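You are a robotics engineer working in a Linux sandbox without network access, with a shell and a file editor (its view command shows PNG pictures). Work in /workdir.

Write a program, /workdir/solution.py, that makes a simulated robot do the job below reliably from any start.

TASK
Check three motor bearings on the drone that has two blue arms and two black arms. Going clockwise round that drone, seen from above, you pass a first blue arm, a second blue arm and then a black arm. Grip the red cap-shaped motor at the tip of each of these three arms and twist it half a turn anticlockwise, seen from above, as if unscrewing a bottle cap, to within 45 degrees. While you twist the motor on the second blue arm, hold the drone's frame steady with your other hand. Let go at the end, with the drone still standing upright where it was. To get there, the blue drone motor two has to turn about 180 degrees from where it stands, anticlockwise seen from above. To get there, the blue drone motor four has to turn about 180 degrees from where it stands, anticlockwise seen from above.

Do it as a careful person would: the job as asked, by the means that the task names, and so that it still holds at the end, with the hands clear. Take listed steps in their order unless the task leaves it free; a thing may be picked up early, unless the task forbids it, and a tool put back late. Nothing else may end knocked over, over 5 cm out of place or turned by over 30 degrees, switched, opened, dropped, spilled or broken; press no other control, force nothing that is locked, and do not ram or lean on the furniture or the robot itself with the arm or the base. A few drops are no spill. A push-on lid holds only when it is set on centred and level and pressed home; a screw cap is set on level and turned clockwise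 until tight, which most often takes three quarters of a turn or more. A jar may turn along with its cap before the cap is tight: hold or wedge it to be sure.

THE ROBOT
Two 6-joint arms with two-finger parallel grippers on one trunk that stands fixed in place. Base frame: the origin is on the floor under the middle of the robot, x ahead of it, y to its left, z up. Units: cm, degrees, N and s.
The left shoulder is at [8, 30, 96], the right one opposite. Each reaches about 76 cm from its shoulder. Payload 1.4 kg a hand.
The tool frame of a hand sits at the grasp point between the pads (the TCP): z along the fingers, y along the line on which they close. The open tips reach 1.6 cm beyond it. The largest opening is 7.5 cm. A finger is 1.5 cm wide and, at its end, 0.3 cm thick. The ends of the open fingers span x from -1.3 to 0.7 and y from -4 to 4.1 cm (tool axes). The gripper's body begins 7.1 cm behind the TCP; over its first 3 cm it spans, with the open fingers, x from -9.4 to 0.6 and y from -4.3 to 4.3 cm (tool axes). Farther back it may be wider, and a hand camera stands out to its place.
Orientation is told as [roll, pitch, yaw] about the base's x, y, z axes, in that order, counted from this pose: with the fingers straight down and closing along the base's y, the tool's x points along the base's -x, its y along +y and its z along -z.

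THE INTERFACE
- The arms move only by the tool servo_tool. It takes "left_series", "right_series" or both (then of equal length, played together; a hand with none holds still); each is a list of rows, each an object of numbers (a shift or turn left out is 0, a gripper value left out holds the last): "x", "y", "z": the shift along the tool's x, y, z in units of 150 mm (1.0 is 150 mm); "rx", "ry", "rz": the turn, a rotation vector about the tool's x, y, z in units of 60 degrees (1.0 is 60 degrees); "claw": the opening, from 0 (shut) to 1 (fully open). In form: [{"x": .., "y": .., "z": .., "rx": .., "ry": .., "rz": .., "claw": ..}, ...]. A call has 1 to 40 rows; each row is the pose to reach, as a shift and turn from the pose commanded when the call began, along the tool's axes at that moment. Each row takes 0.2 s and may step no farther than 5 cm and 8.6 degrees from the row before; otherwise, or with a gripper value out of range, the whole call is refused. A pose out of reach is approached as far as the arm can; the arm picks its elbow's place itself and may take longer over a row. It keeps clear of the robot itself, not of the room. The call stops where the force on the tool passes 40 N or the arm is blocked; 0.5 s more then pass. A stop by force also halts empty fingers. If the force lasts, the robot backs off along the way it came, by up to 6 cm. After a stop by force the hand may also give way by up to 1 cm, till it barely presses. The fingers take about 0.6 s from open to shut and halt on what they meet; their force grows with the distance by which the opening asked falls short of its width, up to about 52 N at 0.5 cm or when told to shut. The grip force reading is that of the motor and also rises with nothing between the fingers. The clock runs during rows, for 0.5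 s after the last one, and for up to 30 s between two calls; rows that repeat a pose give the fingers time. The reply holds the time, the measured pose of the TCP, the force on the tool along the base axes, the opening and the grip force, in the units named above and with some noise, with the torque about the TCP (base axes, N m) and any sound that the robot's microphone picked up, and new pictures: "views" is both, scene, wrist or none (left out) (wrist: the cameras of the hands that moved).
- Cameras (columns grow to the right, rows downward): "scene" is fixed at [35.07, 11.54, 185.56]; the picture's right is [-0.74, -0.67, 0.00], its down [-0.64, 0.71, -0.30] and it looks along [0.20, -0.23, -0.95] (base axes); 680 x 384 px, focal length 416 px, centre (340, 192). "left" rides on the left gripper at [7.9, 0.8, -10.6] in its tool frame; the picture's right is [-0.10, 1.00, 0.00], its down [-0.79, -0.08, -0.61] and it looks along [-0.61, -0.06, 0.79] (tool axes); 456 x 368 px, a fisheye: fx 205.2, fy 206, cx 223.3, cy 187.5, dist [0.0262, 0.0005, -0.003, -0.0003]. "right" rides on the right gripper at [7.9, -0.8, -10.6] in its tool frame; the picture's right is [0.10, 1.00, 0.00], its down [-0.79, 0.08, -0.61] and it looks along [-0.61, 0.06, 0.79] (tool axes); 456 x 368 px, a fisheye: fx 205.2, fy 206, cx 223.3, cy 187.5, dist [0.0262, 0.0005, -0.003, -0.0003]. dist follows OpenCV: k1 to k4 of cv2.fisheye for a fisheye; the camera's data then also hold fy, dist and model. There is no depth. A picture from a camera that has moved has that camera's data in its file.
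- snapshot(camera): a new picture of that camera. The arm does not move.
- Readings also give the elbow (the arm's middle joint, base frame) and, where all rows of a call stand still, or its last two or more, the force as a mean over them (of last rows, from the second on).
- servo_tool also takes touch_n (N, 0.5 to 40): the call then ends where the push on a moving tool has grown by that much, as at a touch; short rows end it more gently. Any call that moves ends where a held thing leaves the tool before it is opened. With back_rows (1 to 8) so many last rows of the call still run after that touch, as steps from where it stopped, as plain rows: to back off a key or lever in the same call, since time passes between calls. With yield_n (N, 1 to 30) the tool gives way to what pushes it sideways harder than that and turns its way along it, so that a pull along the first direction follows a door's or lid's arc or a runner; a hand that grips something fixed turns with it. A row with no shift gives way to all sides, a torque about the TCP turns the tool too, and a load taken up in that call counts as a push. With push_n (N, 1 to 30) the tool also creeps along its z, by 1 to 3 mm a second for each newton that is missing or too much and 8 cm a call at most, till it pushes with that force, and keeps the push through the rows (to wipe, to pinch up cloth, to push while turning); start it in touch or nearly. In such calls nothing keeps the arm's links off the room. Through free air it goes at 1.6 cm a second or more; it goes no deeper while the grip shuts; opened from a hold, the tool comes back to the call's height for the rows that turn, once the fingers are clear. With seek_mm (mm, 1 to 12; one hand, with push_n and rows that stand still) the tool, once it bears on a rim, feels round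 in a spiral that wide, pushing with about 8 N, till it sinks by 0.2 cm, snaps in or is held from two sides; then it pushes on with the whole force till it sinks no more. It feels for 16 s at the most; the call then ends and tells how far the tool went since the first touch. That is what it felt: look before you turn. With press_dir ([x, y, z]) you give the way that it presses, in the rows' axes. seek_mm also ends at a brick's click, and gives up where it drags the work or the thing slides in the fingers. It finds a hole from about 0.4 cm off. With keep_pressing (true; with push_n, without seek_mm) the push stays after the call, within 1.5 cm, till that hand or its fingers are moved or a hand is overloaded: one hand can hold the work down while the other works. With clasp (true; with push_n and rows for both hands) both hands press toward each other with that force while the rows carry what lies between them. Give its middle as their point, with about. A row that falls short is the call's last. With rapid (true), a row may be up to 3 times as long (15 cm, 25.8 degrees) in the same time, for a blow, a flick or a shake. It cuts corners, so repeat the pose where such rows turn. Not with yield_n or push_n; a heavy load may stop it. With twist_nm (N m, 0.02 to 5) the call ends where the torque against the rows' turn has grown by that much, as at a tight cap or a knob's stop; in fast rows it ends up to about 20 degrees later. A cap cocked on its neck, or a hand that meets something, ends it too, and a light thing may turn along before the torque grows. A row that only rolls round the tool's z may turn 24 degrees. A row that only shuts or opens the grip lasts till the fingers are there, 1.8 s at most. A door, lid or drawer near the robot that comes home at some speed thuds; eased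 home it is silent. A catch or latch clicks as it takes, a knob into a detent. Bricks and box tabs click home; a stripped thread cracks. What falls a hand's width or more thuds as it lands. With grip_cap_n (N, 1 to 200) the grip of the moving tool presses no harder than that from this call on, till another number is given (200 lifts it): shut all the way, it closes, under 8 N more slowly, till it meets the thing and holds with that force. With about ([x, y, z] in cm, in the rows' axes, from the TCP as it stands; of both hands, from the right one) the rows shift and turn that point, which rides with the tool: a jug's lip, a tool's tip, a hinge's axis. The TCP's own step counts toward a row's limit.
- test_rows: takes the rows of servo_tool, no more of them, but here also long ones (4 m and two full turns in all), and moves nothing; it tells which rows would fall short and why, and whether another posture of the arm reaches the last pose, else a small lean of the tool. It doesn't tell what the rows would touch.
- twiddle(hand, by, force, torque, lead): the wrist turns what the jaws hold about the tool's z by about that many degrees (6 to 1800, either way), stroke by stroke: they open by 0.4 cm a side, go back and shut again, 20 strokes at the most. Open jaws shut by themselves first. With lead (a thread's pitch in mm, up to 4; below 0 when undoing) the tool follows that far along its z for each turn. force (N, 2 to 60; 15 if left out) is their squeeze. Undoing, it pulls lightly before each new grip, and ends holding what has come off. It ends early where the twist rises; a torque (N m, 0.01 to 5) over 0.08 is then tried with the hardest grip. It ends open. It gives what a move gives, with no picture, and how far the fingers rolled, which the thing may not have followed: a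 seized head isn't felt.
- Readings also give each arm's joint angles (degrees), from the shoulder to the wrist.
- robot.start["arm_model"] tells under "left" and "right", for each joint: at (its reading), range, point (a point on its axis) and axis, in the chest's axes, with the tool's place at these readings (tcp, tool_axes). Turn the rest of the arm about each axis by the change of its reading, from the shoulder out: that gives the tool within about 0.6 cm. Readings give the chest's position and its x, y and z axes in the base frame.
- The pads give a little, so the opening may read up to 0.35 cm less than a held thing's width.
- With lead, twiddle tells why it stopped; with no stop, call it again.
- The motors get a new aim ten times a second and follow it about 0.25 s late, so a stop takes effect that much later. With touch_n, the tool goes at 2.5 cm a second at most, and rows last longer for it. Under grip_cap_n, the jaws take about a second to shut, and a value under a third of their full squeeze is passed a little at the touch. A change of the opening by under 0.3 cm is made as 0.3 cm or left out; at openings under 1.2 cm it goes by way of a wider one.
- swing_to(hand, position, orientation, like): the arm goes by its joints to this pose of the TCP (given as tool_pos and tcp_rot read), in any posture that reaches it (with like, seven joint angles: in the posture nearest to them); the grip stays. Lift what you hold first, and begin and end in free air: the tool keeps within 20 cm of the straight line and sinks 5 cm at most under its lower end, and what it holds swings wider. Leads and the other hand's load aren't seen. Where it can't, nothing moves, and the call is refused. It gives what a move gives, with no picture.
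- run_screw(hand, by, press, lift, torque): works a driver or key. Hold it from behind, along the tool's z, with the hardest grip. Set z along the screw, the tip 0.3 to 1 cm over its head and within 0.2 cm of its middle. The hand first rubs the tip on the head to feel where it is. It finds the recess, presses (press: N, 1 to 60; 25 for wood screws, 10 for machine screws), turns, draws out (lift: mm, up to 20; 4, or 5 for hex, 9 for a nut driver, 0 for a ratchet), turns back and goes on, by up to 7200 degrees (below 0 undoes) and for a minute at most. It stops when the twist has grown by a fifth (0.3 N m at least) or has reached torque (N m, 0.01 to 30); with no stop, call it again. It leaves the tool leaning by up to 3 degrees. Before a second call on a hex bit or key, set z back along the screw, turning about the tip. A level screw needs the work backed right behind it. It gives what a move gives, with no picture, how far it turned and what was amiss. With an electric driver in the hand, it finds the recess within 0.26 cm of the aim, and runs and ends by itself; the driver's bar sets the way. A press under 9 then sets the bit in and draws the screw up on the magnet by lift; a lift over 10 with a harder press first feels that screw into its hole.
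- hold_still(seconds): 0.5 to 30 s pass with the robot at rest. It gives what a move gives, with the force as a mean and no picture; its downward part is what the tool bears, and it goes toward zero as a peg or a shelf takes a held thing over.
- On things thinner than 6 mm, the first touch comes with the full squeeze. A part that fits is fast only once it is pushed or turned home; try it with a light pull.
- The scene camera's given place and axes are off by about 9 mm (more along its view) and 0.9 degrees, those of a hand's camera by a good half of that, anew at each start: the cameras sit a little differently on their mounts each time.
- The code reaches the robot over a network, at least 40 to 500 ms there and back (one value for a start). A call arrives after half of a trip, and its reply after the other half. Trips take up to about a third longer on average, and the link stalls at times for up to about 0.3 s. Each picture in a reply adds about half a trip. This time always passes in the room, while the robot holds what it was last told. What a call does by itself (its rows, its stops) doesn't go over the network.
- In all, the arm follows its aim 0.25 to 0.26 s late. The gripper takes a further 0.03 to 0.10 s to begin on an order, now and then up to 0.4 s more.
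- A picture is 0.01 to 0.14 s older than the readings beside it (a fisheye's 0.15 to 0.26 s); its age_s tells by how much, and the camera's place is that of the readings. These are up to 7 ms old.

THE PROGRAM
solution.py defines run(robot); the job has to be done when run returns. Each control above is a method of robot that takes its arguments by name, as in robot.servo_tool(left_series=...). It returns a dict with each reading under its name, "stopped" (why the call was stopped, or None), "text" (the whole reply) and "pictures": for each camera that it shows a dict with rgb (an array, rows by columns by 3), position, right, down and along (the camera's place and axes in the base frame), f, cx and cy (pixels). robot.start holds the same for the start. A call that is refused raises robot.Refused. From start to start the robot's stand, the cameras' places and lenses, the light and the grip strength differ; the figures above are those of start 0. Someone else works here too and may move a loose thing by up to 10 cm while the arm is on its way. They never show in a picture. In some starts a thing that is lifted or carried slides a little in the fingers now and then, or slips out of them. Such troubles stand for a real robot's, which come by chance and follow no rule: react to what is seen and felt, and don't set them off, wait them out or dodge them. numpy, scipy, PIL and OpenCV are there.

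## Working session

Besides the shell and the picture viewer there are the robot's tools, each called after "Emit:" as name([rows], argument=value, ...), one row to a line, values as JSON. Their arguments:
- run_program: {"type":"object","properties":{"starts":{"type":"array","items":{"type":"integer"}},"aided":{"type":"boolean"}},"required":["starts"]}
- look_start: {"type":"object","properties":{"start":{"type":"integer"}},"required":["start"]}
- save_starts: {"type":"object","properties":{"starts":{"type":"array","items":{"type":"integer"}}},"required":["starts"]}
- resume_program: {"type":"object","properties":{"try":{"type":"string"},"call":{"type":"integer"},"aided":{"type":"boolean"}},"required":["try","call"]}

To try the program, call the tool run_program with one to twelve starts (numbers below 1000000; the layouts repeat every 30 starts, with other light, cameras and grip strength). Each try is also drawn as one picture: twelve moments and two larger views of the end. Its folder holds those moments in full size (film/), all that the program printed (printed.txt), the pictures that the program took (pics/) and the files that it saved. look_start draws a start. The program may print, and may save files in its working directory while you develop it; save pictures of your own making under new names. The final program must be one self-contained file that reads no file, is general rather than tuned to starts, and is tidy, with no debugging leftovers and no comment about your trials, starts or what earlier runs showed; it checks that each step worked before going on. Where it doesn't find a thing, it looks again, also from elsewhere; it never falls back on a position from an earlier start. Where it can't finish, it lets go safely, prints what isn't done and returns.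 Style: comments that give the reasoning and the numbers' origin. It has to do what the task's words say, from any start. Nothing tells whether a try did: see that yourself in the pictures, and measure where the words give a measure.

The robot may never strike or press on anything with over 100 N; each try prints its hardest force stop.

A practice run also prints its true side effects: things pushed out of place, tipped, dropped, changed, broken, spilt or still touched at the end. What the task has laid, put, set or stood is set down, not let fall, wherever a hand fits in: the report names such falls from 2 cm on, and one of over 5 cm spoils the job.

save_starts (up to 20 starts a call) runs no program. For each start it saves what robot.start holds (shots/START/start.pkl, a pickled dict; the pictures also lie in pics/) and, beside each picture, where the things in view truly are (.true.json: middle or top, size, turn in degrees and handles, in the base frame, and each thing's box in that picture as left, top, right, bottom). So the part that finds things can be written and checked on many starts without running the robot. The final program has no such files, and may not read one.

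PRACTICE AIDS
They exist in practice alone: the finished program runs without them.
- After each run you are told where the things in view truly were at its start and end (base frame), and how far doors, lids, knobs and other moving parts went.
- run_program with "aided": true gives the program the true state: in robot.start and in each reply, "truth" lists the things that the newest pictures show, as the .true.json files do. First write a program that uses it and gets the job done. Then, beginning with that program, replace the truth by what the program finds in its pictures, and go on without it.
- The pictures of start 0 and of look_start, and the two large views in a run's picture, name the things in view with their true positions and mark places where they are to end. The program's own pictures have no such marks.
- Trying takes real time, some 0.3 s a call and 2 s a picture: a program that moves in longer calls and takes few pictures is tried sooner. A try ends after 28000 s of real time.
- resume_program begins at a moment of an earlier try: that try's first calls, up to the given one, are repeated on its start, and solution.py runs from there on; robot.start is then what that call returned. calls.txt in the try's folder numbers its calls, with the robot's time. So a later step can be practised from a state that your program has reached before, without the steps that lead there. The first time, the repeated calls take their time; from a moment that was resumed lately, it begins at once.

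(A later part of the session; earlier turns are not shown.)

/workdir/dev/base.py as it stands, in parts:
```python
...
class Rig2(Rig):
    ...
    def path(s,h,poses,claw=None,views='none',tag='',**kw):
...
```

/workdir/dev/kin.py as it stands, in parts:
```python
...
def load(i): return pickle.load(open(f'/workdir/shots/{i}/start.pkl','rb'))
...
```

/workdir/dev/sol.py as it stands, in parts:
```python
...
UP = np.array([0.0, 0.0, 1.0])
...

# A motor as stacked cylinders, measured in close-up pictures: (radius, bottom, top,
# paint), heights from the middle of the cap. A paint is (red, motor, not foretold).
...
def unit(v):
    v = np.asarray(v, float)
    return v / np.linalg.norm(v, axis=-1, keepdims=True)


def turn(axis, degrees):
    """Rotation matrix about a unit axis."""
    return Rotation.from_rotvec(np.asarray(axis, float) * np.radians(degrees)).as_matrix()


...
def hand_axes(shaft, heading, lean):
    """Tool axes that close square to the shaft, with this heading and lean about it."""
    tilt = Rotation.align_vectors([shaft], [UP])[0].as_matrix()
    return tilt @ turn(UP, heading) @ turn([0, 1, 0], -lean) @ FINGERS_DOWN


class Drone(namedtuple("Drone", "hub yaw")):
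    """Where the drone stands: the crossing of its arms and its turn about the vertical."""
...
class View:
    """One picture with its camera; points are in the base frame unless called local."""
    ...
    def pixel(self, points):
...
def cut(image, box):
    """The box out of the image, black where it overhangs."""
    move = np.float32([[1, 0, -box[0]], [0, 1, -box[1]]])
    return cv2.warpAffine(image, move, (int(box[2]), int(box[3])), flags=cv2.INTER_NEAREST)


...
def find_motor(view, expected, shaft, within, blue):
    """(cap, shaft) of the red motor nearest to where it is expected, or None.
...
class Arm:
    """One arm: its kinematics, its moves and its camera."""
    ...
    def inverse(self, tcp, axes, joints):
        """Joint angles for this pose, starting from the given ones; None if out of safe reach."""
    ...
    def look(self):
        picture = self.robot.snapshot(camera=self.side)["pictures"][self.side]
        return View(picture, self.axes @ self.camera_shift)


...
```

```bash
cd /workdir; cat runs/007_start3/printed.txt | cut -c1-200; ls runs/007_start3 runs/007_start3/film
```

```text
      TRUE 1 ([64.4, -2.8, 88.0], -90.0, 0) [('one', [41.7, -10.1, 90.8], -0.0), ('two', [56.0, 16.2, 88.2], 0.0), ('four', [72.7, -21.4, 92.7], -0.0)]
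calib left [ 0.34  0.11 -0.72]
calib right [ 0.31  0.2  -0.16]
  sight first blue [ 73.19 -21.29  93.85] [1.9  0.96 1.59] axis [-0.8  -0.84  1.73] in tool [ 2.18  2.07 14.64]
  sight first blue [ 73.89 -21.97  94.08] [ 0.7  -0.68  0.23] axis [ 0.44 -1.46 -1.6 ] in tool [ 2.5  -0.17  6.67]
  sight first blue [ 73.46 -21.66  94.27] [-0.43  0.31  0.19] axis [ 0.51  0.22 -2.82] in tool [0.65 0.45 1.05]
  sight first blue [ 73.37 -21.81  94.37] [-0.09 -0.15  0.11] axis [ 0.31  2.55 -1.82] in tool [-0.23 -0.31  0.07]
 settled [ 0.01 -0.07  0.08] [ 15.7  56.   69.7 -27.7 128.2  -0.3]
      TRUE 18 ([64.4, -2.8, 88.0], -90.0, 0) [('one', [41.8, -10.2, 90.8], 0.0), ('two', [56.0, 16.2, 88.2], 0.0), ('four', [72.8, -21.3, 92.7], -1.6)]
 gripped 2.66 16.7 [-0.02 -0.11  0.09] [-2.5, -1.6, 0.1]
      TRUE 19 ([64.4, -2.8, 88.0], -90.0, 0) [('one', [41.8, -10.3, 90.8], -0.0), ('two', [56.0, 16.1, 88.2], 0.0), ('four', [72.9, -21.4, 92.7], 28.2)]
 turned 29.94300135505786 2.66 [0.12 0.02 0.32] [5.2, 1.4, -0.7]
      TRUE 20 ([64.4, -2.8, 88.0], -90.0, 0) [('one', [41.8, -10.3, 90.8], -0.0), ('two', [56.0, 16.1, 88.2], 0.0), ('four', [72.9, -21.4, 92.7], 28.3)]
 opened 5.15 [0.06 0.03 0.09]
  sight first blue [ 73.68 -21.54  94.5 ] [0.31 0.27 0.13] axis [ 0.5  -0.34 -2.88] in tool [-0.52  0.04  0.28]
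  sight first blue [ 73.56 -21.73  94.33] [-0.12 -0.18 -0.17] axis [ 0.33  1.16 -1.79] in tool [ 0.1  -0.19  0.31]
 settled [0.04 0.03 0.03] [ 15.7  56.6  68.7 -27.2 128.   -0.3]
      TRUE 25 ([64.5, -2.7, 88.0], -89.0, 0) [('one', [41.9, -10.3, 90.8], -0.0), ('two', [55.9, 16.2, 88.2], 0.0), ('four', [73.0, -21.3, 92.7], 27.4)]
 gripped 2.64 17.1 [ 0.03 -0.11 -0.28] [-2.0, -0.3, 1.3]
      TRUE 26 ([64.5, -2.8, 88.0], -89.0, 0) [('one', [41.9, -10.3, 90.8], 0.0), ('two', [55.9, 16.1, 88.2], 0.0), ('four', [73.0, -21.3, 92.7], 56.7)]
 turned 59.505667322015874 2.64 [ 0.03 -0.03 -0.29] [0.8, 1.1, -1.4]
 opened 5.25 [ 0.02  0.01 -0.27]
  sight first blue [ 73.69 -21.46  94.5 ] [0.13 0.26 0.17] axis [ 0.41 -0.12 -2.26] in tool [-0.62  0.04  0.1 ]
  sight first blue [ 73.58 -21.6   94.28] [-0.11 -0.14 -0.22] axis [ 0.54  1.56 -3.  ] in tool [ 0.24 -0.23  0.3 ]
 settled [ 0.08 -0.01  0.08] [ 15.9  56.9  67.9 -26.3 128.4   0.1]
      TRUE 32 ([64.5, -2.7, 88.0], -89.0, 0) [('one', [41.9, -10.4, 90.8], 0.0), ('two', [55.9, 16.2, 88.2], 0.0), ('four', [73.1, -21.2, 92.7], 53.4)]
 gripped 2.66 16.3 [ 0.03 -0.13 -0.08] [-2.3, -0.3, 1.2]
      TRUE 33 ([64.5, -2.7, 88.0], -89.0, 0) [('one', [41.9, -10.4, 90.8], 0.0), ('two', [55.9, 16.1, 88.2], 0.0), ('four', [73.1, -21.2, 92.7], 84.3)]
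 turned 90.54912492053725 2.66 [ 0.06 -0.05 -0.13] [4.7, 1.0, -0.3]
 opened 5.15 [ 0.05 -0.06 -0.11]
  sight first blue [ 73.77 -21.47  94.41] [0.19 0.13 0.13] axis [ 0.5   0.54 -2.96] in tool [-0.37  0.04  0.16]
  sight first blue [ 73.68 -21.56  94.28] [-0.08 -0.09 -0.13] axis [ 0.54  1.43 -2.87] in tool [ 0.04 -0.17  0.46]
 settled [ 0.05  0.08 -0.05] [ 15.9  57.1  67.5 -25.8 128.    0.1]
      TRUE 39 ([64.5, -2.7, 88.0], -89.0, 0) [('one', [42.0, -10.5, 90.8], -0.0), ('two', [55.8, 16.1, 88.2], 0.0), ('four', [73.2, -21.1, 92.7], 79.6)]
 gripped 2.66 16.9 [ 0.08 -0.15  0.02] [-4.7, -0.9, 1.4]
      TRUE 40 ([64.6, -2.7, 88.0], -89.0, 0) [('one', [42.1, -10.5, 90.8], -0.0), ('two', [55.8, 16.1, 88.2], -0.0), ('four', [73.3, -21.1, 92.7], 109.3)]
 turned 120.43329239768556 2.66 [0.16 0.08 0.05] [4.1, 1.6, -1.6]
      TRUE 41 ([64.6, -2.7, 88.0], -89.0, 0) [('one', [42.1, -10.5, 90.8], -0.0), ('two', [55.8, 16.1, 88.2], -0.0), ('four', [73.3, -21.1, 92.7], 109.5)]
 opened 5.15 [ 0.11  0.09 -0.07]
  sight first blue [ 74.02 -21.32  94.42] [0.34 0.24 0.14] axis [ 0.43  1.03 -2.66] in tool [-0.45  0.02  0.28]
  sight first blue [ 73.98 -21.46  94.33] [-0.04 -0.14 -0.09] axis [ 0.39  0.63 -2.01] in tool [-0.23 -0.13  0.46]
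 settled [ 0.03  0.01 -0.08] [ 15.9  57.9  66.  -25.3 128.2  -0.2]
      TRUE 46 ([64.6, -2.6, 88.0], -88.0, 0) [('one', [42.2, -10.6, 90.8], -0.0), ('two', [55.7, 16.1, 88.2], -0.0), ('four', [73.5, -21.0, 92.7], 104.5)]
 gripped 2.64 16.2 [ 0.1  -0.1   0.06] [1.0, 0.4, 2.3]
      TRUE 47 ([64.6, -2.7, 88.0], -88.0, 0) [('one', [42.1, -10.6, 90.8], -0.0), ('two', [55.7, 16.1, 88.2], -0.0), ('four', [73.4, -21.0, 92.7], 134.8)]
 turned 150.75407847291547 2.66 [0.16 0.06 0.11] [2.9, 0.8, -0.4]
 opened 5.25 [0.16 0.12 0.06]
  sight first blue [ 74.12 -21.18  94.41] [0.13 0.28 0.08] axis [ 0.46  0.33 -2.84] in tool [-0.27  0.04  0.1 ]
  sight first blue [ 74.07 -21.33  94.31] [-0.04 -0.15 -0.1 ] axis [ 0.31  1.69 -1.5 ] in tool [-0.54 -0.1   0.43]
 settled [ 0.09 -0.01 -0.03] [ 16.   58.3  65.7 -25.8 128.2  -0.4]
      TRUE 53 ([64.6, -2.6, 88.0], -88.0, 0) [('one', [42.2, -10.7, 90.8], -0.0), ('two', [55.6, 16.1, 88.2], -0.0), ('four', [73.6, -20.9, 92.7], 130.3)]
 gripped 2.66 15.9 [ 0.07 -0.16 -0.04] [2.7, 1.8, 2.2]
      TRUE 54 ([64.6, -2.6, 88.0], -88.0, 0) [('one', [42.2, -10.7, 90.8], -0.0), ('two', [55.5, 16.1, 88.2], -0.0), ('four', [73.6, -20.9, 92.7], 159.4)]
 turned 179.99575829120903 2.66 [ 0.1  -0.02 -0.02] [5.4, 0.5, -1.0]
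 opened 5.15 [ 0.08  0.06 -0.01]
  sight second blue [ 41.97 -10.5   92.58] [1.57 0.16 2.21] axis [ 0.78 -4.53 -1.78] in tool [ 2.26 -0.33 14.82]
  sight second blue [43.   -9.87 92.03] [ 1.03  0.63 -0.55] axis [ 0.54 -2.55 -1.42] in tool [1.53 0.31 7.69]
  sight second blue [42.73 -9.91 91.9 ] [-0.27 -0.04 -0.13] axis [ 1.41 -0.89 -3.91] in tool [0.92 0.19 1.58]
  sight second blue [ 43.04 -10.14  92.07] [ 0.31 -0.24  0.17] axis [ 0.39 -0.12 -1.05] in tool [-0.61 -0.25  0.38]
 settled [-0.02 -0.03 -0.05] [ 39.    5.8 143.  -35.7 119.4   4.9]
      TRUE 72 ([64.6, -2.6, 88.0], -88.0, 0) [('one', [42.2, -10.6, 90.8], 0.4), ('two', [55.6, 16.1, 88.2], -0.0), ('four', [73.5, -20.9, 92.7], 159.4)]
 gripped 2.67 17.1 [-0.11 -0.12 -0.31] [-0.4, -0.8, 1.6]
      TRUE 73 ([64.6, -2.6, 88.0], -88.0, 0) [('one', [42.2, -10.7, 90.8], 60.4), ('two', [55.6, 16.1, 88.2], -0.0), ('four', [73.5, -20.9, 92.7], 159.4)]
 turned 60.341057123406635 2.69 [-0.04  0.09 -0.17] [-7.3, -0.8, 0.1]
 opened 5.18 [-0.    0.11 -0.11]
  sight second blue [42.68 -9.79 91.98] [-0.36  0.35 -0.09] axis [ 1.28 -0.82 -3.42] in tool [-0.5   0.03 -0.02]
  sight second blue [ 42.93 -10.09  92.04] [ 0.24 -0.3   0.06] axis [ 0.43  0.02 -1.16] in tool [-0.34 -0.15  0.19]
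 settled [-0.04  0.13  0.01] [ 39.3   5.6 142.9 -35.3 119.3   5.3]
      TRUE 79 ([64.6, -2.6, 88.0], -88.0, 0) [('one', [42.1, -10.5, 90.8], 63.0), ('two', [55.7, 16.2, 88.2], -0.0), ('four', [73.4, -20.9, 92.7], 159.4)]
 gripped 2.64 15.9 [0.15 0.03 0.18] [0.5, 1.1, 2.2]
      TRUE 80 ([64.4, -2.6, 88.0], -88.0, 0) [('one', [42.0, -10.7, 90.8], 123.8), ('two', [55.4, 16.1, 88.2], -0.0), ('four', [73.3, -21.0, 92.7], 159.4)]
 turned 121.025449149893 2.66 [-0.12  0.21  0.19] [-4.4, 0.1, -0.3]
 opened 5.15 [-0.07  0.09 -0.  ]
  sight second blue [42.43 -9.85 91.94] [-0.5   0.24 -0.1 ] axis [ 1.19 -0.31 -3.3 ] in tool [-0.22  0.12 -0.08]
  sight second blue [ 42.75 -10.11  92.01] [ 0.32 -0.26  0.07] axis [ 0.39  0.85 -1.03] in tool [-0.5  -0.21  0.46]
 settled [ 0.08 -0.04  0.01] [ 39.3   5.5 143.5 -36.  119.7   4.9]
      TRUE 86 ([64.3, -2.6, 88.0], -88.0, 0) [('one', [41.9, -10.5, 90.8], 126.6), ('two', [55.5, 16.1, 88.2], -0.0), ('four', [73.2, -21.0, 92.7], 159.4)]
 gripped 2.61 16.3 [ 0.28 -0.03  0.19] [-1.0, 0.3, 0.3]
      TRUE 87 ([64.1, -2.7, 88.0], -88.0, 0) [('one', [41.7, -10.8, 90.8], 185.5), ('two', [55.1, 16.0, 88.2], -0.0), ('four', [73.0, -21.0, 92.7], 159.4)]
 turned 180.57648248115984 2.62 [-0.12  0.25  0.15] [-4.3, 0.2, 0.7]
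 opened 5.22 [-0.12  0.34  0.2 ]
  sight black [57.1  15.55 88.28] [2.15 0.04 0.52] axis [ 1.71 -1.57 -3.72] in tool [ 2.88  0.28 15.71]
  sight black [56.31 15.93 88.74] [-0.79  0.38  0.45] axis [ 1.47 -1.31 -4.04] in tool [2.34 1.02 5.49]
  sight black [56.22 16.35 88.74] [-0.09  0.42  0.01] axis [ 1.34 -0.07 -3.68] in tool [0.54 0.37 1.66]
  sight black [56.08 15.92 89.21] [-0.14 -0.43  0.47] axis [ 1.08  0.69 -3.02] in tool [-0.65 -0.39  0.08]
 settled [-0.03 -0.04  0.13] [ 16.4  26.7 126.9 -46.4  93.9   7.7]
      TRUE 104 ([64.1, -2.7, 88.0], -88.0, 0) [('one', [41.7, -10.8, 90.8], 185.5), ('two', [55.1, 16.0, 88.2], -0.9), ('four', [73.1, -21.0, 92.7], 159.4)]
 gripped 2.67 16.9 [-0.13 -0.06 -0.15] [-1.4, 0.6, 2.3]
      TRUE 105 ([64.1, -2.7, 88.0], -88.0, 0) [('one', [41.7, -10.7, 90.8], 185.5), ('two', [55.2, 16.0, 88.2], 44.7), ('four', [73.0, -21.0, 92.7], 159.4)]
 turned 45.55354533573778 2.67 [-0.09  0.11  0.07] [-4.5, 4.3, 0.7]
 opened 5.17 [-0.06  0.1   0.2 ]
  sight black [56.32 16.49 88.99] [ 0.24  0.57 -0.21] axis [ 1.35 -2.22 -3.71] in tool [-0.43 -0.07  0.21]
  sight black [56.06 15.94 89.21] [-0.26 -0.55  0.21] axis [ 1.07  0.73 -2.92] in tool [-0.3  -0.54 -0.01]
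 settled [-0.09 -0.08 -0.12] [ 16.5  26.7 126.5 -45.2  93.9   7.7]
      TRUE 115 ([64.1, -2.7, 88.0], -88.0, 0) [('one', [41.7, -10.7, 90.8], 185.5), ('two', [55.2, 16.0, 88.2], 44.5), ('four', [73.0, -21.0, 92.7], 159.4)]
 gripped 2.75 16.0 [-0.36 -0.04 -0.5 ] [1.9, -0.7, 0.1]
      TRUE 116 ([64.3, -2.6, 88.0], -89.0, 0) [('one', [41.8, -10.3, 90.8], 185.5), ('two', [55.7, 16.2, 88.2], 91.3), ('four', [73.0, -21.1, 92.7], 159.4)]
 turned 90.68657480106845 2.74 [ 0.05 -0.09 -0.51] [-3.4, 2.9, -0.1]
 opened 5.25 [-0.02  0.04 -0.33]
  sight black [56.86 16.71 89.04] [ 0.8   0.77 -0.17] axis [ 1.45 -2.98 -4.  ] in tool [-0.87 -0.22  0.46]
  sight black [56.26 16.17 89.14] [-0.6  -0.54  0.1 ] axis [ 1.45  1.1  -4.1 ] in tool [ 0.19 -0.49 -0.32]
 settled [-0.01 -0.11  0.1 ] [ 16.1  27.  126.2 -45.5  93.8   7.8]
      TRUE 123 ([64.3, -2.6, 88.0], -89.0, 0) [('one', [41.8, -10.3, 90.8], 185.5), ('two', [55.7, 16.2, 88.2], 91.2), ('four', [73.0, -21.1, 92.7], 159.4)]
 gripped 2.72 16.4 [-0.02 -0.16  0.1 ] [1.5, -0.3, -0.3]
      TRUE 124 ([64.5, -2.6, 88.0], -90.0, 0) [('one', [41.9, -9.9, 90.8], 185.5), ('two', [56.2, 16.4, 88.2], 137.3), ('four', [72.9, -21.2, 92.7], 159.4)]
 turned 135.87915869269497 2.72 [ 0.07 -0.03 -0.11] [-5.2, 3.7, -0.2]
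 opened 5.22 [ 0.07 -0.04 -0.1 ]
  sight black [57.35 16.87 88.95] [ 1.09  0.7  -0.19] axis [ 1.34 -1.82 -3.56] in tool [-0.51 -0.08  0.5 ]
  sight black [57.   16.37 89.2 ] [-0.35 -0.5   0.25] axis [ 1.4   0.29 -3.84] in tool [-0.5  -0.48 -0.06]
 settled [-0.05 -0.1  -0.08] [ 15.5  28.1 124.5 -44.8  93.2   7.4]
      TRUE 134 ([64.5, -2.6, 88.0], -90.0, 0) [('one', [41.9, -9.9, 90.8], 185.5), ('two', [56.2, 16.4, 88.2], 136.9), ('four', [72.8, -21.2, 92.7], 159.4)]
 gripped 2.7 16.9 [-0.06 -0.13 -0.09] [0.9, 0.1, -0.1]
      TRUE 135 ([64.6, -2.6, 88.0], -90.0, 0) [('one', [41.9, -9.8, 90.8], 185.5), ('two', [56.3, 16.5, 88.2], 181.3), ('four', [72.8, -21.2, 92.7], 159.4)]
 turned 179.98595659947887 2.7 [-0.16 -0.01 -0.12] [-4.9, 3.2, -0.3]
 opened 5.2 [ 0.02 -0.01  0.17]
runs/007_start3:
calls.txt
film
film.png
log.pkl
pics
printed.txt
solution.py

runs/007_start3/film:
00_0s.png
01_19s.png
02_40s.png
03_51s.png
04_69s.png
05_86s.png
06_106s.png
07_129s.png
08_155s.png
09_175s.png
10_208s.png
11_242s.png
```

View /workdir/runs/007_start3/film.png

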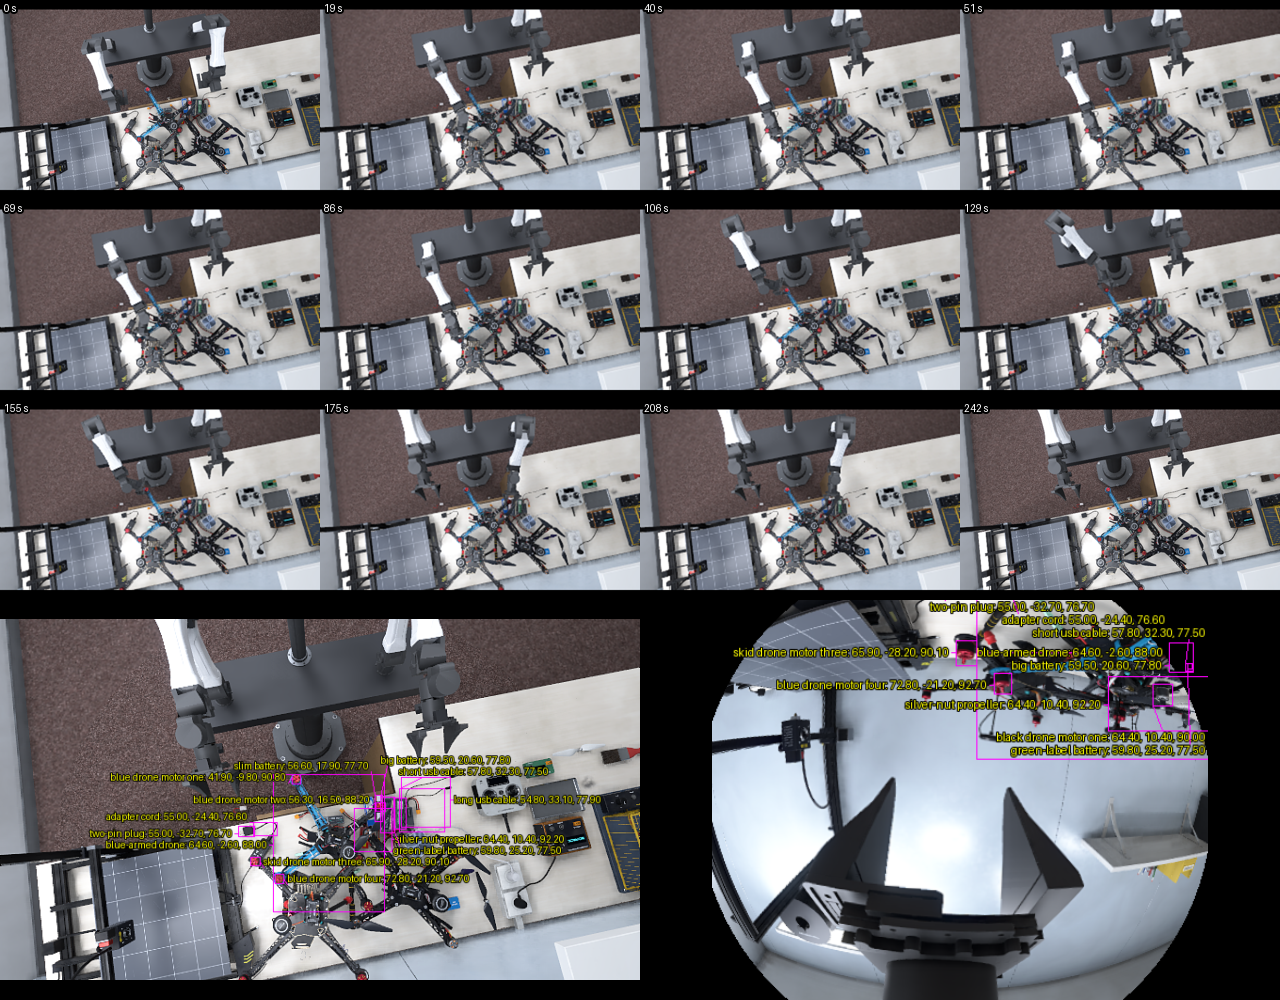

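```bash
cd /workdir; ls runs/007_start3/pics | grep png | tr '\n' ' '; cat dev/sheet.py; cat dev/kin.py | head -60; cat dev/reach2.py
```

```text
000_left.png 000_right.png 000_scene.png 002_left.png 005_right.png 007_right.png 009_right.png 013_right.png 016_right.png 025_right.png 028_right.png 034_right.png 036_right.png 043_right.png 045_right.png 052_right.png 054_right.png 061_right.png 063_right.png 076_right.png 078_right.png 082_right.png 084_right.png 094_right.png 096_right.png 103_right.png 105_right.png 117_left.png 119_left.png 122_left.png 125_left.png 133_left.png 135_left.png 145_left.png 148_left.png 154_left.png 157_left.png import sys,glob
from PIL import Image,ImageDraw
def sheet(files,out,cols=4,scale=1):
    ims=[Image.open(f).convert('RGB') for f in files]
    w=max(i.width for i in ims);h=max(i.height for i in ims)
    w=int(w*scale);h=int(h*scale)
    W=Image.new('RGB',(w*cols,h*((len(ims)+cols-1)//cols)))
    for j,(i,f) in enumerate(zip(ims,files)):
        i=i.resize((int(i.width*scale),int(i.height*scale)),Image.LANCZOS)
        ImageDraw.Draw(i).text((3,3),f.split('/')[-1],fill=(255,255,0))
        W.paste(i,((j%cols)*w,(j//cols)*h))
    W.save(out)
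if __name__=='__main__':
    sheet(sys.argv[4:],sys.argv[1],int(sys.argv[2]),float(sys.argv[3]))
import numpy as np, pickle
from scipy.spatial.transform import Rotation as Rot
R0=np.diag([-1.,1.,-1.])
def rpy2R(rpy): return Rot.from_euler('xyz',rpy,degrees=True).as_matrix()@R0
def R2rpy(R): return Rot.from_matrix(R@R0).as_euler('xyz',degrees=True)
def rotv(axis,deg): return Rot.from_rotvec(np.asarray(axis,float)*np.radians(deg)).as_matrix()
J=[0,1,3,4,5,6]
class Arm:
    def __init__(s,start,side):
        m=start['arm_model'][side]; c=np.array(start['chest position'])
        s.at=np.array(m['at'])[J]; s.rng=np.array(m['range'])[J]
        s.pt=np.array(m['point'])[J]+c; s.ax=np.array(m['axis'])[J]; s.ax/=np.linalg.norm(s.ax,axis=1)[:,None]
        s.tcp=np.array(m['tcp'])+c; s.R=np.array(m['tool_axes']).T
    def fk(s,q):
        R=np.eye(3); t=np.zeros(3); P=[];A=[]
        for i in range(6):
            p=R@s.pt[i]+t; a=R@s.ax[i]; P.append(p);A.append(a)
            Q=rotv(a,q[i]-s.at[i]); R=Q@R; t=Q@(t-p)+p
        return R@s.tcp+t,R@s.R,np.array(P),np.array(A)
    def ik(s,p,R,q=None,it=60):
        q=s.at.copy() if q is None else np.array(q,float)
        for _ in range(it):
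            pp,RR,P,A=s.fk(q)
            e=np.r_[p-pp,20*Rot.from_matrix(R@RR.T).as_rotvec()]
            if np.linalg.norm(e)<0.02: break
            Jm=np.r_[np.cross(A,pp-P).T,20*A.T]
            d=np.linalg.solve(Jm.T@Jm+1.0*np.eye(6),Jm.T@e)
            d=np.degrees(d); d*=min(1,20/np.abs(d).max())
            q=np.clip(q+d,s.rng[:,0],s.rng[:,1])
        return q,np.linalg.norm(e)
def load(i): return pickle.load(open(f'/workdir/shots/{i}/start.pkl','rb'))
def grip_R(axis,yaw,lean):
    # lean: fingers tipped forward from the axis; yaw: heading of the fingers
    axis=np.array(axis,float); axis/=np.linalg.norm(axis)
    v=np.cross([0,0,1],axis); T=Rot.from_rotvec(v/max(np.linalg.norm(v),1e-9)*np.arccos(axis[2])).as_matrix()
    return T@rotv([0,0,1],yaw)@rotv([0,1,0],-lean)@R0
from kin import *
s=load(0); ax=[-0.02,0.11,0.99]
for side,name,ps,ys in [('right','four',[(78.7,-21.4,94.5),(73.7,-16.4,94.5)],range(-40,31,10)),('left','two',[(62,16.2,89.5),(57,11.2,89.5)],range(-40,51,10))]:
    a=Arm(s,side)
    for p in ps:
        print(side,name,p,list(ys))
        for lean in range(50 if name=='two' else 65,96 if name=='four' else 71,5):
            row=''
            for yaw in ys:
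                q1,e=a.ik(np.array(p),grip_R(ax,yaw,lean),[0,60,60,20,90,0],60)
                row+='%5d'%q1[2] if e<0.1 else '    .'
            print('  %2d'%lean,row)
```

```bash
cd /workdir; python3 - <<'E'
from PIL import Image
fs=['117_left','119_left','076_right','125_left']
W=Image.new('RGB',(456*2*3//2*1,368*2*3//2))
for j,f in enumerate(fs):
    i=Image.open(f'runs/007_start3/pics/{f}.png').convert('RGB').rotate(180).resize((684,552),Image.LANCZOS)
    W.paste(i,((j%2)*684,(j//2)*552))
W.save('/tmp/a.png')
E
```

```text
(no output)
```

View /tmp/a.png

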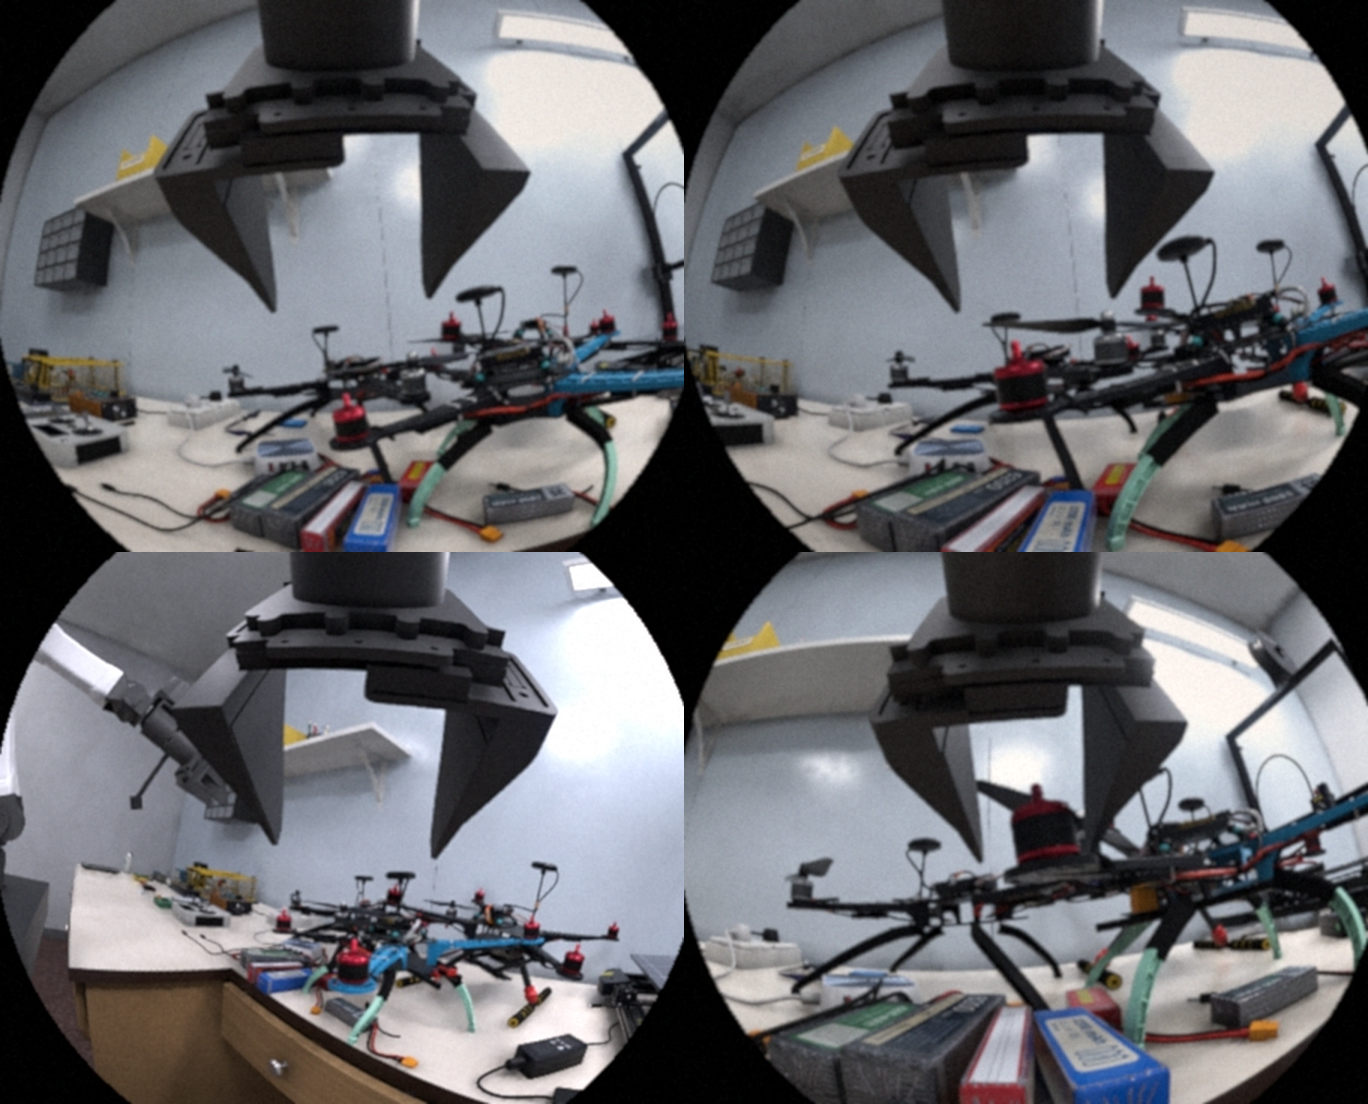

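```bash
cd /workdir; cat > dev/t_hold.py <<'E'
import pickle,sys,numpy as np,cv2
sys.path.insert(0,'dev')
from sol import *
log=pickle.load(open('runs/007_start3/log.pkl','rb'))
pics=[(i,r) for i,(n,k,r) in enumerate(log) if n=='snapshot' and k['camera']=='left']
print([i for i,_ in pics])
drone=Drone(np.array([64.1,-2.7,90.45]),2.0)
outs=[]
for i,r in pics[1:4]:
    v=View(r['pictures']['left'])
    cap,ax=find_motor(v,drone.cap('black')+[0.5,0,0.6],drone.shaft,4,False)
    print(cap,ax)
    d=unit(drone.hub-drone.cap('black'))
    S=5
    im=cv2.resize(v.rgb,None,fx=S,fy=S,interpolation=cv2.INTER_CUBIC)
    im=np.clip(255*(im/255.)**0.6,0,255).astype(np.uint8)
    for s in range(0,15,2):
        for h in (2,3,4,5):
            p=(v.pixel(cap+s*d-h*drone.shaft)+.5)*S
            cv2.circle(im,tuple(p.astype(int)),3,(255,255,0) if s!=6 else (0,255,255),-1)
    c=((v.pixel(cap+6*d-2*drone.shaft))*S).astype(int)
    o=cut(im,[c[0]-600,c[1]-220,1200,440])[::-1,::-1]
    outs.append(o)
cv2.imwrite('/tmp/a.png',np.vstack(outs)[...,::-1])
E
python3 dev/t_hold.py
```

```text
[2, 93, 95, 98, 100, 107, 109, 118, 120, 126, 128]
[57.87783146 15.60266495 88.30643138] [-0.06331804  0.17346443  0.98280258]
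[57.05484757 15.98892426 88.82330325] [-0.06189102  0.17585465  0.98246865]
[56.90653326 16.69869571 88.79041496] [-0.06280629  0.16250959  0.98470605]
```

View /tmp/a.png

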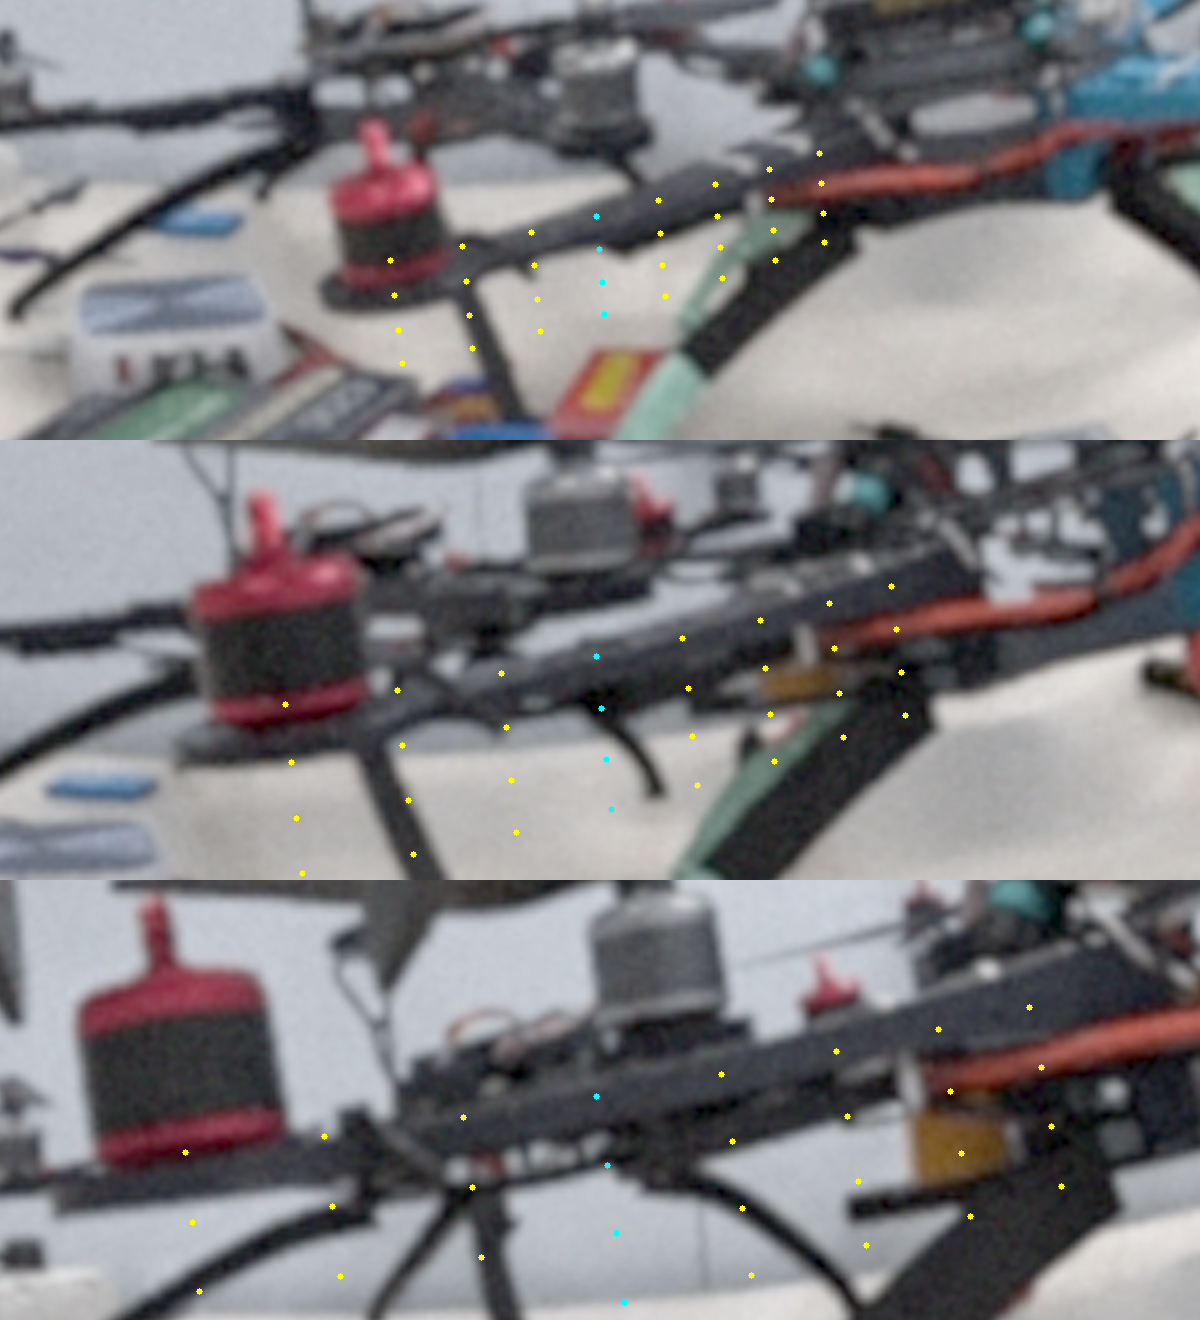

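```bash
cd /workdir/dev; python3 reach2.py; cat > t_r3.py <<'E'
import pickle,numpy as np
from sol import *
np.set_printoptions(precision=1,suppress=True,linewidth=200)
class R: start=pickle.load(open('../shots/0/start.pkl','rb'))
a=Arm(R,'left'); print(a.limits)
for hub in [(69.4,-2.8),(64.4,2.2),(64.4,-7.8),(64.4,-2.8)]:
    d=Drone(np.array([*hub,91.3]),0.)
    p=d.cap('black')+7*unit(d.hub-d.cap('black'))-2.7*d.shaft
    for h in (-15,-7,0,10):
        ax=hand_axes(d.shaft,h,90)@turn(UP,90)
        print(hub,h,a.inverse(p,ax,np.array([0,40,100,-20,100,60.])),a.inverse(p-9*ax[:,2]+6*UP,ax,np.array([0,40,100,-20,100,60.])))
log=pickle.load(open('../runs/007_start3/log.pkl','rb'))
for i in (2,3,18): print(log[i][0],log[i][1].keys(),[k for k in log[i][2]])
print(log[18][2]['text'])
print([ (t['name'],t.get('size')) for t in log[18][2]['truth'] if 'blue' in t['name']])
E
python3 t_r3.py
```

```text
right four (78.7, -21.4, 94.5) [-40, -30, -20, -10, 0, 10, 20, 30]
  65     .    .    .    .    .    .    .    .
  70     .    .    .    .   27   28    .    .
  75     .    .   13   37   43   43   38   18
  80     .    .   35   46   51   52   48   37
  85     .    .   42   52   57   57   54   45
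  90     .   24   46   56   60   61   58   50
  95     .   26   48   57   62   63   60   53
right four (73.7, -16.4, 94.5) [-40, -30, -20, -10, 0, 10, 20, 30]
  65     .    .   27   43   49   51   49   42
  70     .   13   44   54   59   61   59   54
  75     .   38   53   62   66   68   66   62
  80     .   47   59   67   72   73   72   68
  85    30   52   64   71   76   77   76   72
  90    32   54   66   74   78   80   79   75
  95    28   54   67   75   80   81   81   77
left two (62, 16.2, 89.5) [-40, -30, -20, -10, 0, 10, 20, 30, 40, 50]
  50    83   86   88   88   87   83   77   69   57   35
  55    89   93   95   95   93   89   84   75   63   43
  60    95   99  100  101   99   95   89   81   68   49
  65   100  103  105  105  104  100   94   86   73   54
  70   104  107  109  110  108  104   99   90   78   58
left two (57, 11.2, 89.5) [-40, -30, -20, -10, 0, 10, 20, 30, 40, 50]
  50    97  100  100   99   97   92   86   77   66   48
  55   103  105  106  105  102   98   91   82   70   51
  60   108  111  111  110  108  103   96   87   74   54
  65   113  115  116  115  112  107  101   91   77   56
  70   116  119  120  119  116  111  105   95   81   58
[[-148.  -88.    2.  -88.    2. -118.]
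 [ 173.  118.  175.   88.  178.  118.]]
(69.4, -2.8) -15 [ 26.9  62.6 100.6 -76.  102.  -84.8] [ 29.8  42.9 128.6 -84.4 104.9 -84.9]
(69.4, -2.8) -7 [ 29.4  63.4  96.9 -72.4 112.5 -84.6] [ 34.5  43.6 123.9 -79.7 117.5 -84.8]
(69.4, -2.8) 0 [ 31.2  64.5  92.6 -68.5 121.3 -84.4] [ 37.8  45.  118.2 -74.7 127.9 -84.6]
(69.4, -2.8) 10 [ 33.4  67.   84.6 -61.6 133.4 -83.6] [ 41.3  48.3 107.8 -66.1 141.3 -83.6]
(64.4, 2.2) -15 None None
(64.4, 2.2) -7 [ 26.6  56.7 116.9 -85.7 109.7 -84.5] None
(64.4, 2.2) 0 [ 28.9  57.1 113.6 -82.  119.  -84.3] [ 36.3  38.1 136.7 -86.2 126.4 -84.5]
(64.4, 2.2) 10 [ 31.5  58.3 107.4 -75.7 131.5 -83.6] [ 40.6  39.9 127.6 -77.6 140.6 -83.6]
(64.4, -7.8) -15 [ 35.6  60.9 105.7 -79.6 110.8 -85.2] [ 40.8  41.9 131.7 -86.7 115.9 -85.5]
(64.4, -7.8) -7 [ 38.   61.8 101.3 -75.4 121.1 -85. ] [ 45.   43.  125.7 -81.1 128.  -85.3]
(64.4, -7.8) 0 [ 39.6  63.1  96.5 -71.1 129.7 -84.6] [ 47.8  44.8 119.  -75.5 137.8 -84.9]
(64.4, -7.8) 10 [ 41.4  65.6  88.  -63.7 141.4 -83.6] [ 50.4  48.4 107.4 -65.9 150.4 -83.6]
(64.4, -2.8) -15 [ 30.   58.4 113.6 -84.8 105.1 -84.9] None
(64.4, -2.8) -7 [ 32.7  58.9 110.  -81.  115.7 -84.8] [ 39.1  39.9 134.4 -86.6 122.2 -85. ]
(64.4, -2.8) 0 [ 34.6  59.6 105.9 -77.  124.7 -84.5] [ 42.6  41.  128.6 -81.2 132.6 -84.7]
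(64.4, -2.8) 10 [ 36.7  61.4  98.7 -70.2 136.7 -83.6] [ 46.   43.8 118.3 -72.1 146.  -83.6]
snapshot dict_keys(['camera']) ['stopped', 'text', 'taken', 'truth', 'pictures']
servo_tool dict_keys(['right_series']) ['stopped', 'text', 't', 'left_tool_pos', 'left_tcp_rot', 'left_contact_force', 'left_ft_torque', 'left_gripper_width', 'left_grasp_force', 'left_joint angles', 'left_elbow', 'right_tool_pos', 'right_tcp_rot', 'right_contact_force', 'right_ft_torque', 'right_gripper_width', 'right_grasp_force', 'right_joint angles', 'right_elbow', "right joints allow a turn about the tool's z of", 'chest position', 'chest axes', 'truth', 'pictures']
servo_tool dict_keys(['right_series', 'grip_cap_n']) ['stopped', 'text', 't', 'left_tool_pos', 'left_tcp_rot', 'left_contact_force', 'left_mean force', 'left_ft_torque', 'left_gripper_width', 'left_grasp_force', 'left_joint angles', 'left_elbow', 'right_tool_pos', 'right_tcp_rot', 'right_contact_force', 'right_mean force', 'right_ft_torque', 'right_gripper_width', 'right_grasp_force', 'right_joint angles', 'right_elbow', "right joints allow a turn about the tool's z of", 'chest position', 'chest axes', 'truth', 'pictures']
t: 25.9
left_tool_pos: [44.91, 29.94, 108.02]
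left_tcp_rot: [-0.8, -70.1, 0.6]
left_contact_force: [1.5, -1.1, 1.3]
left_mean force: [2.02, 0.12, 1.26]
left_ft_torque: [0.02, 0.07, -0.03]
left_gripper_width: 7.5
left_grasp_force: 0.1
left_joint angles: [0.0, -20.9, 0.0, 125.4, 5.5, 89.8, 0.2]
left_elbow: [-1.39, 30.01, 120.7]
right_tool_pos: [73.18, -21.89, 94.14]
right_tcp_rot: [-40.3, -81.7, 17.6]
right_contact_force: [-2.5, -1.6, 0.1]
right_mean force: [-0.1, -0.12, 0.13]
right_ft_torque: [0.02, -0.09, -0.02]
right_gripper_width: 2.66
right_grasp_force: 16.7
right_joint angles: [15.7, 56.0, 0.0, 69.7, -27.6, 128.4, -0.3]
right_elbow: [28.99, -23.51, 110.8]
right joints allow a turn about the tool's z of: [110.0, -110.0]
chest position: [-0.0, -0.01, 95.98]
chest axes: [[1.0, 0.0, 0.0], [0.0, 1.0, 0.0], [0.0, 0.0, 1.0]]
[('blue-armed drone', [41.7, 49.3, 24.0]), ('blue drone motor one', None), ('blue drone motor two', None), ('blue drone motor four', None)]
```

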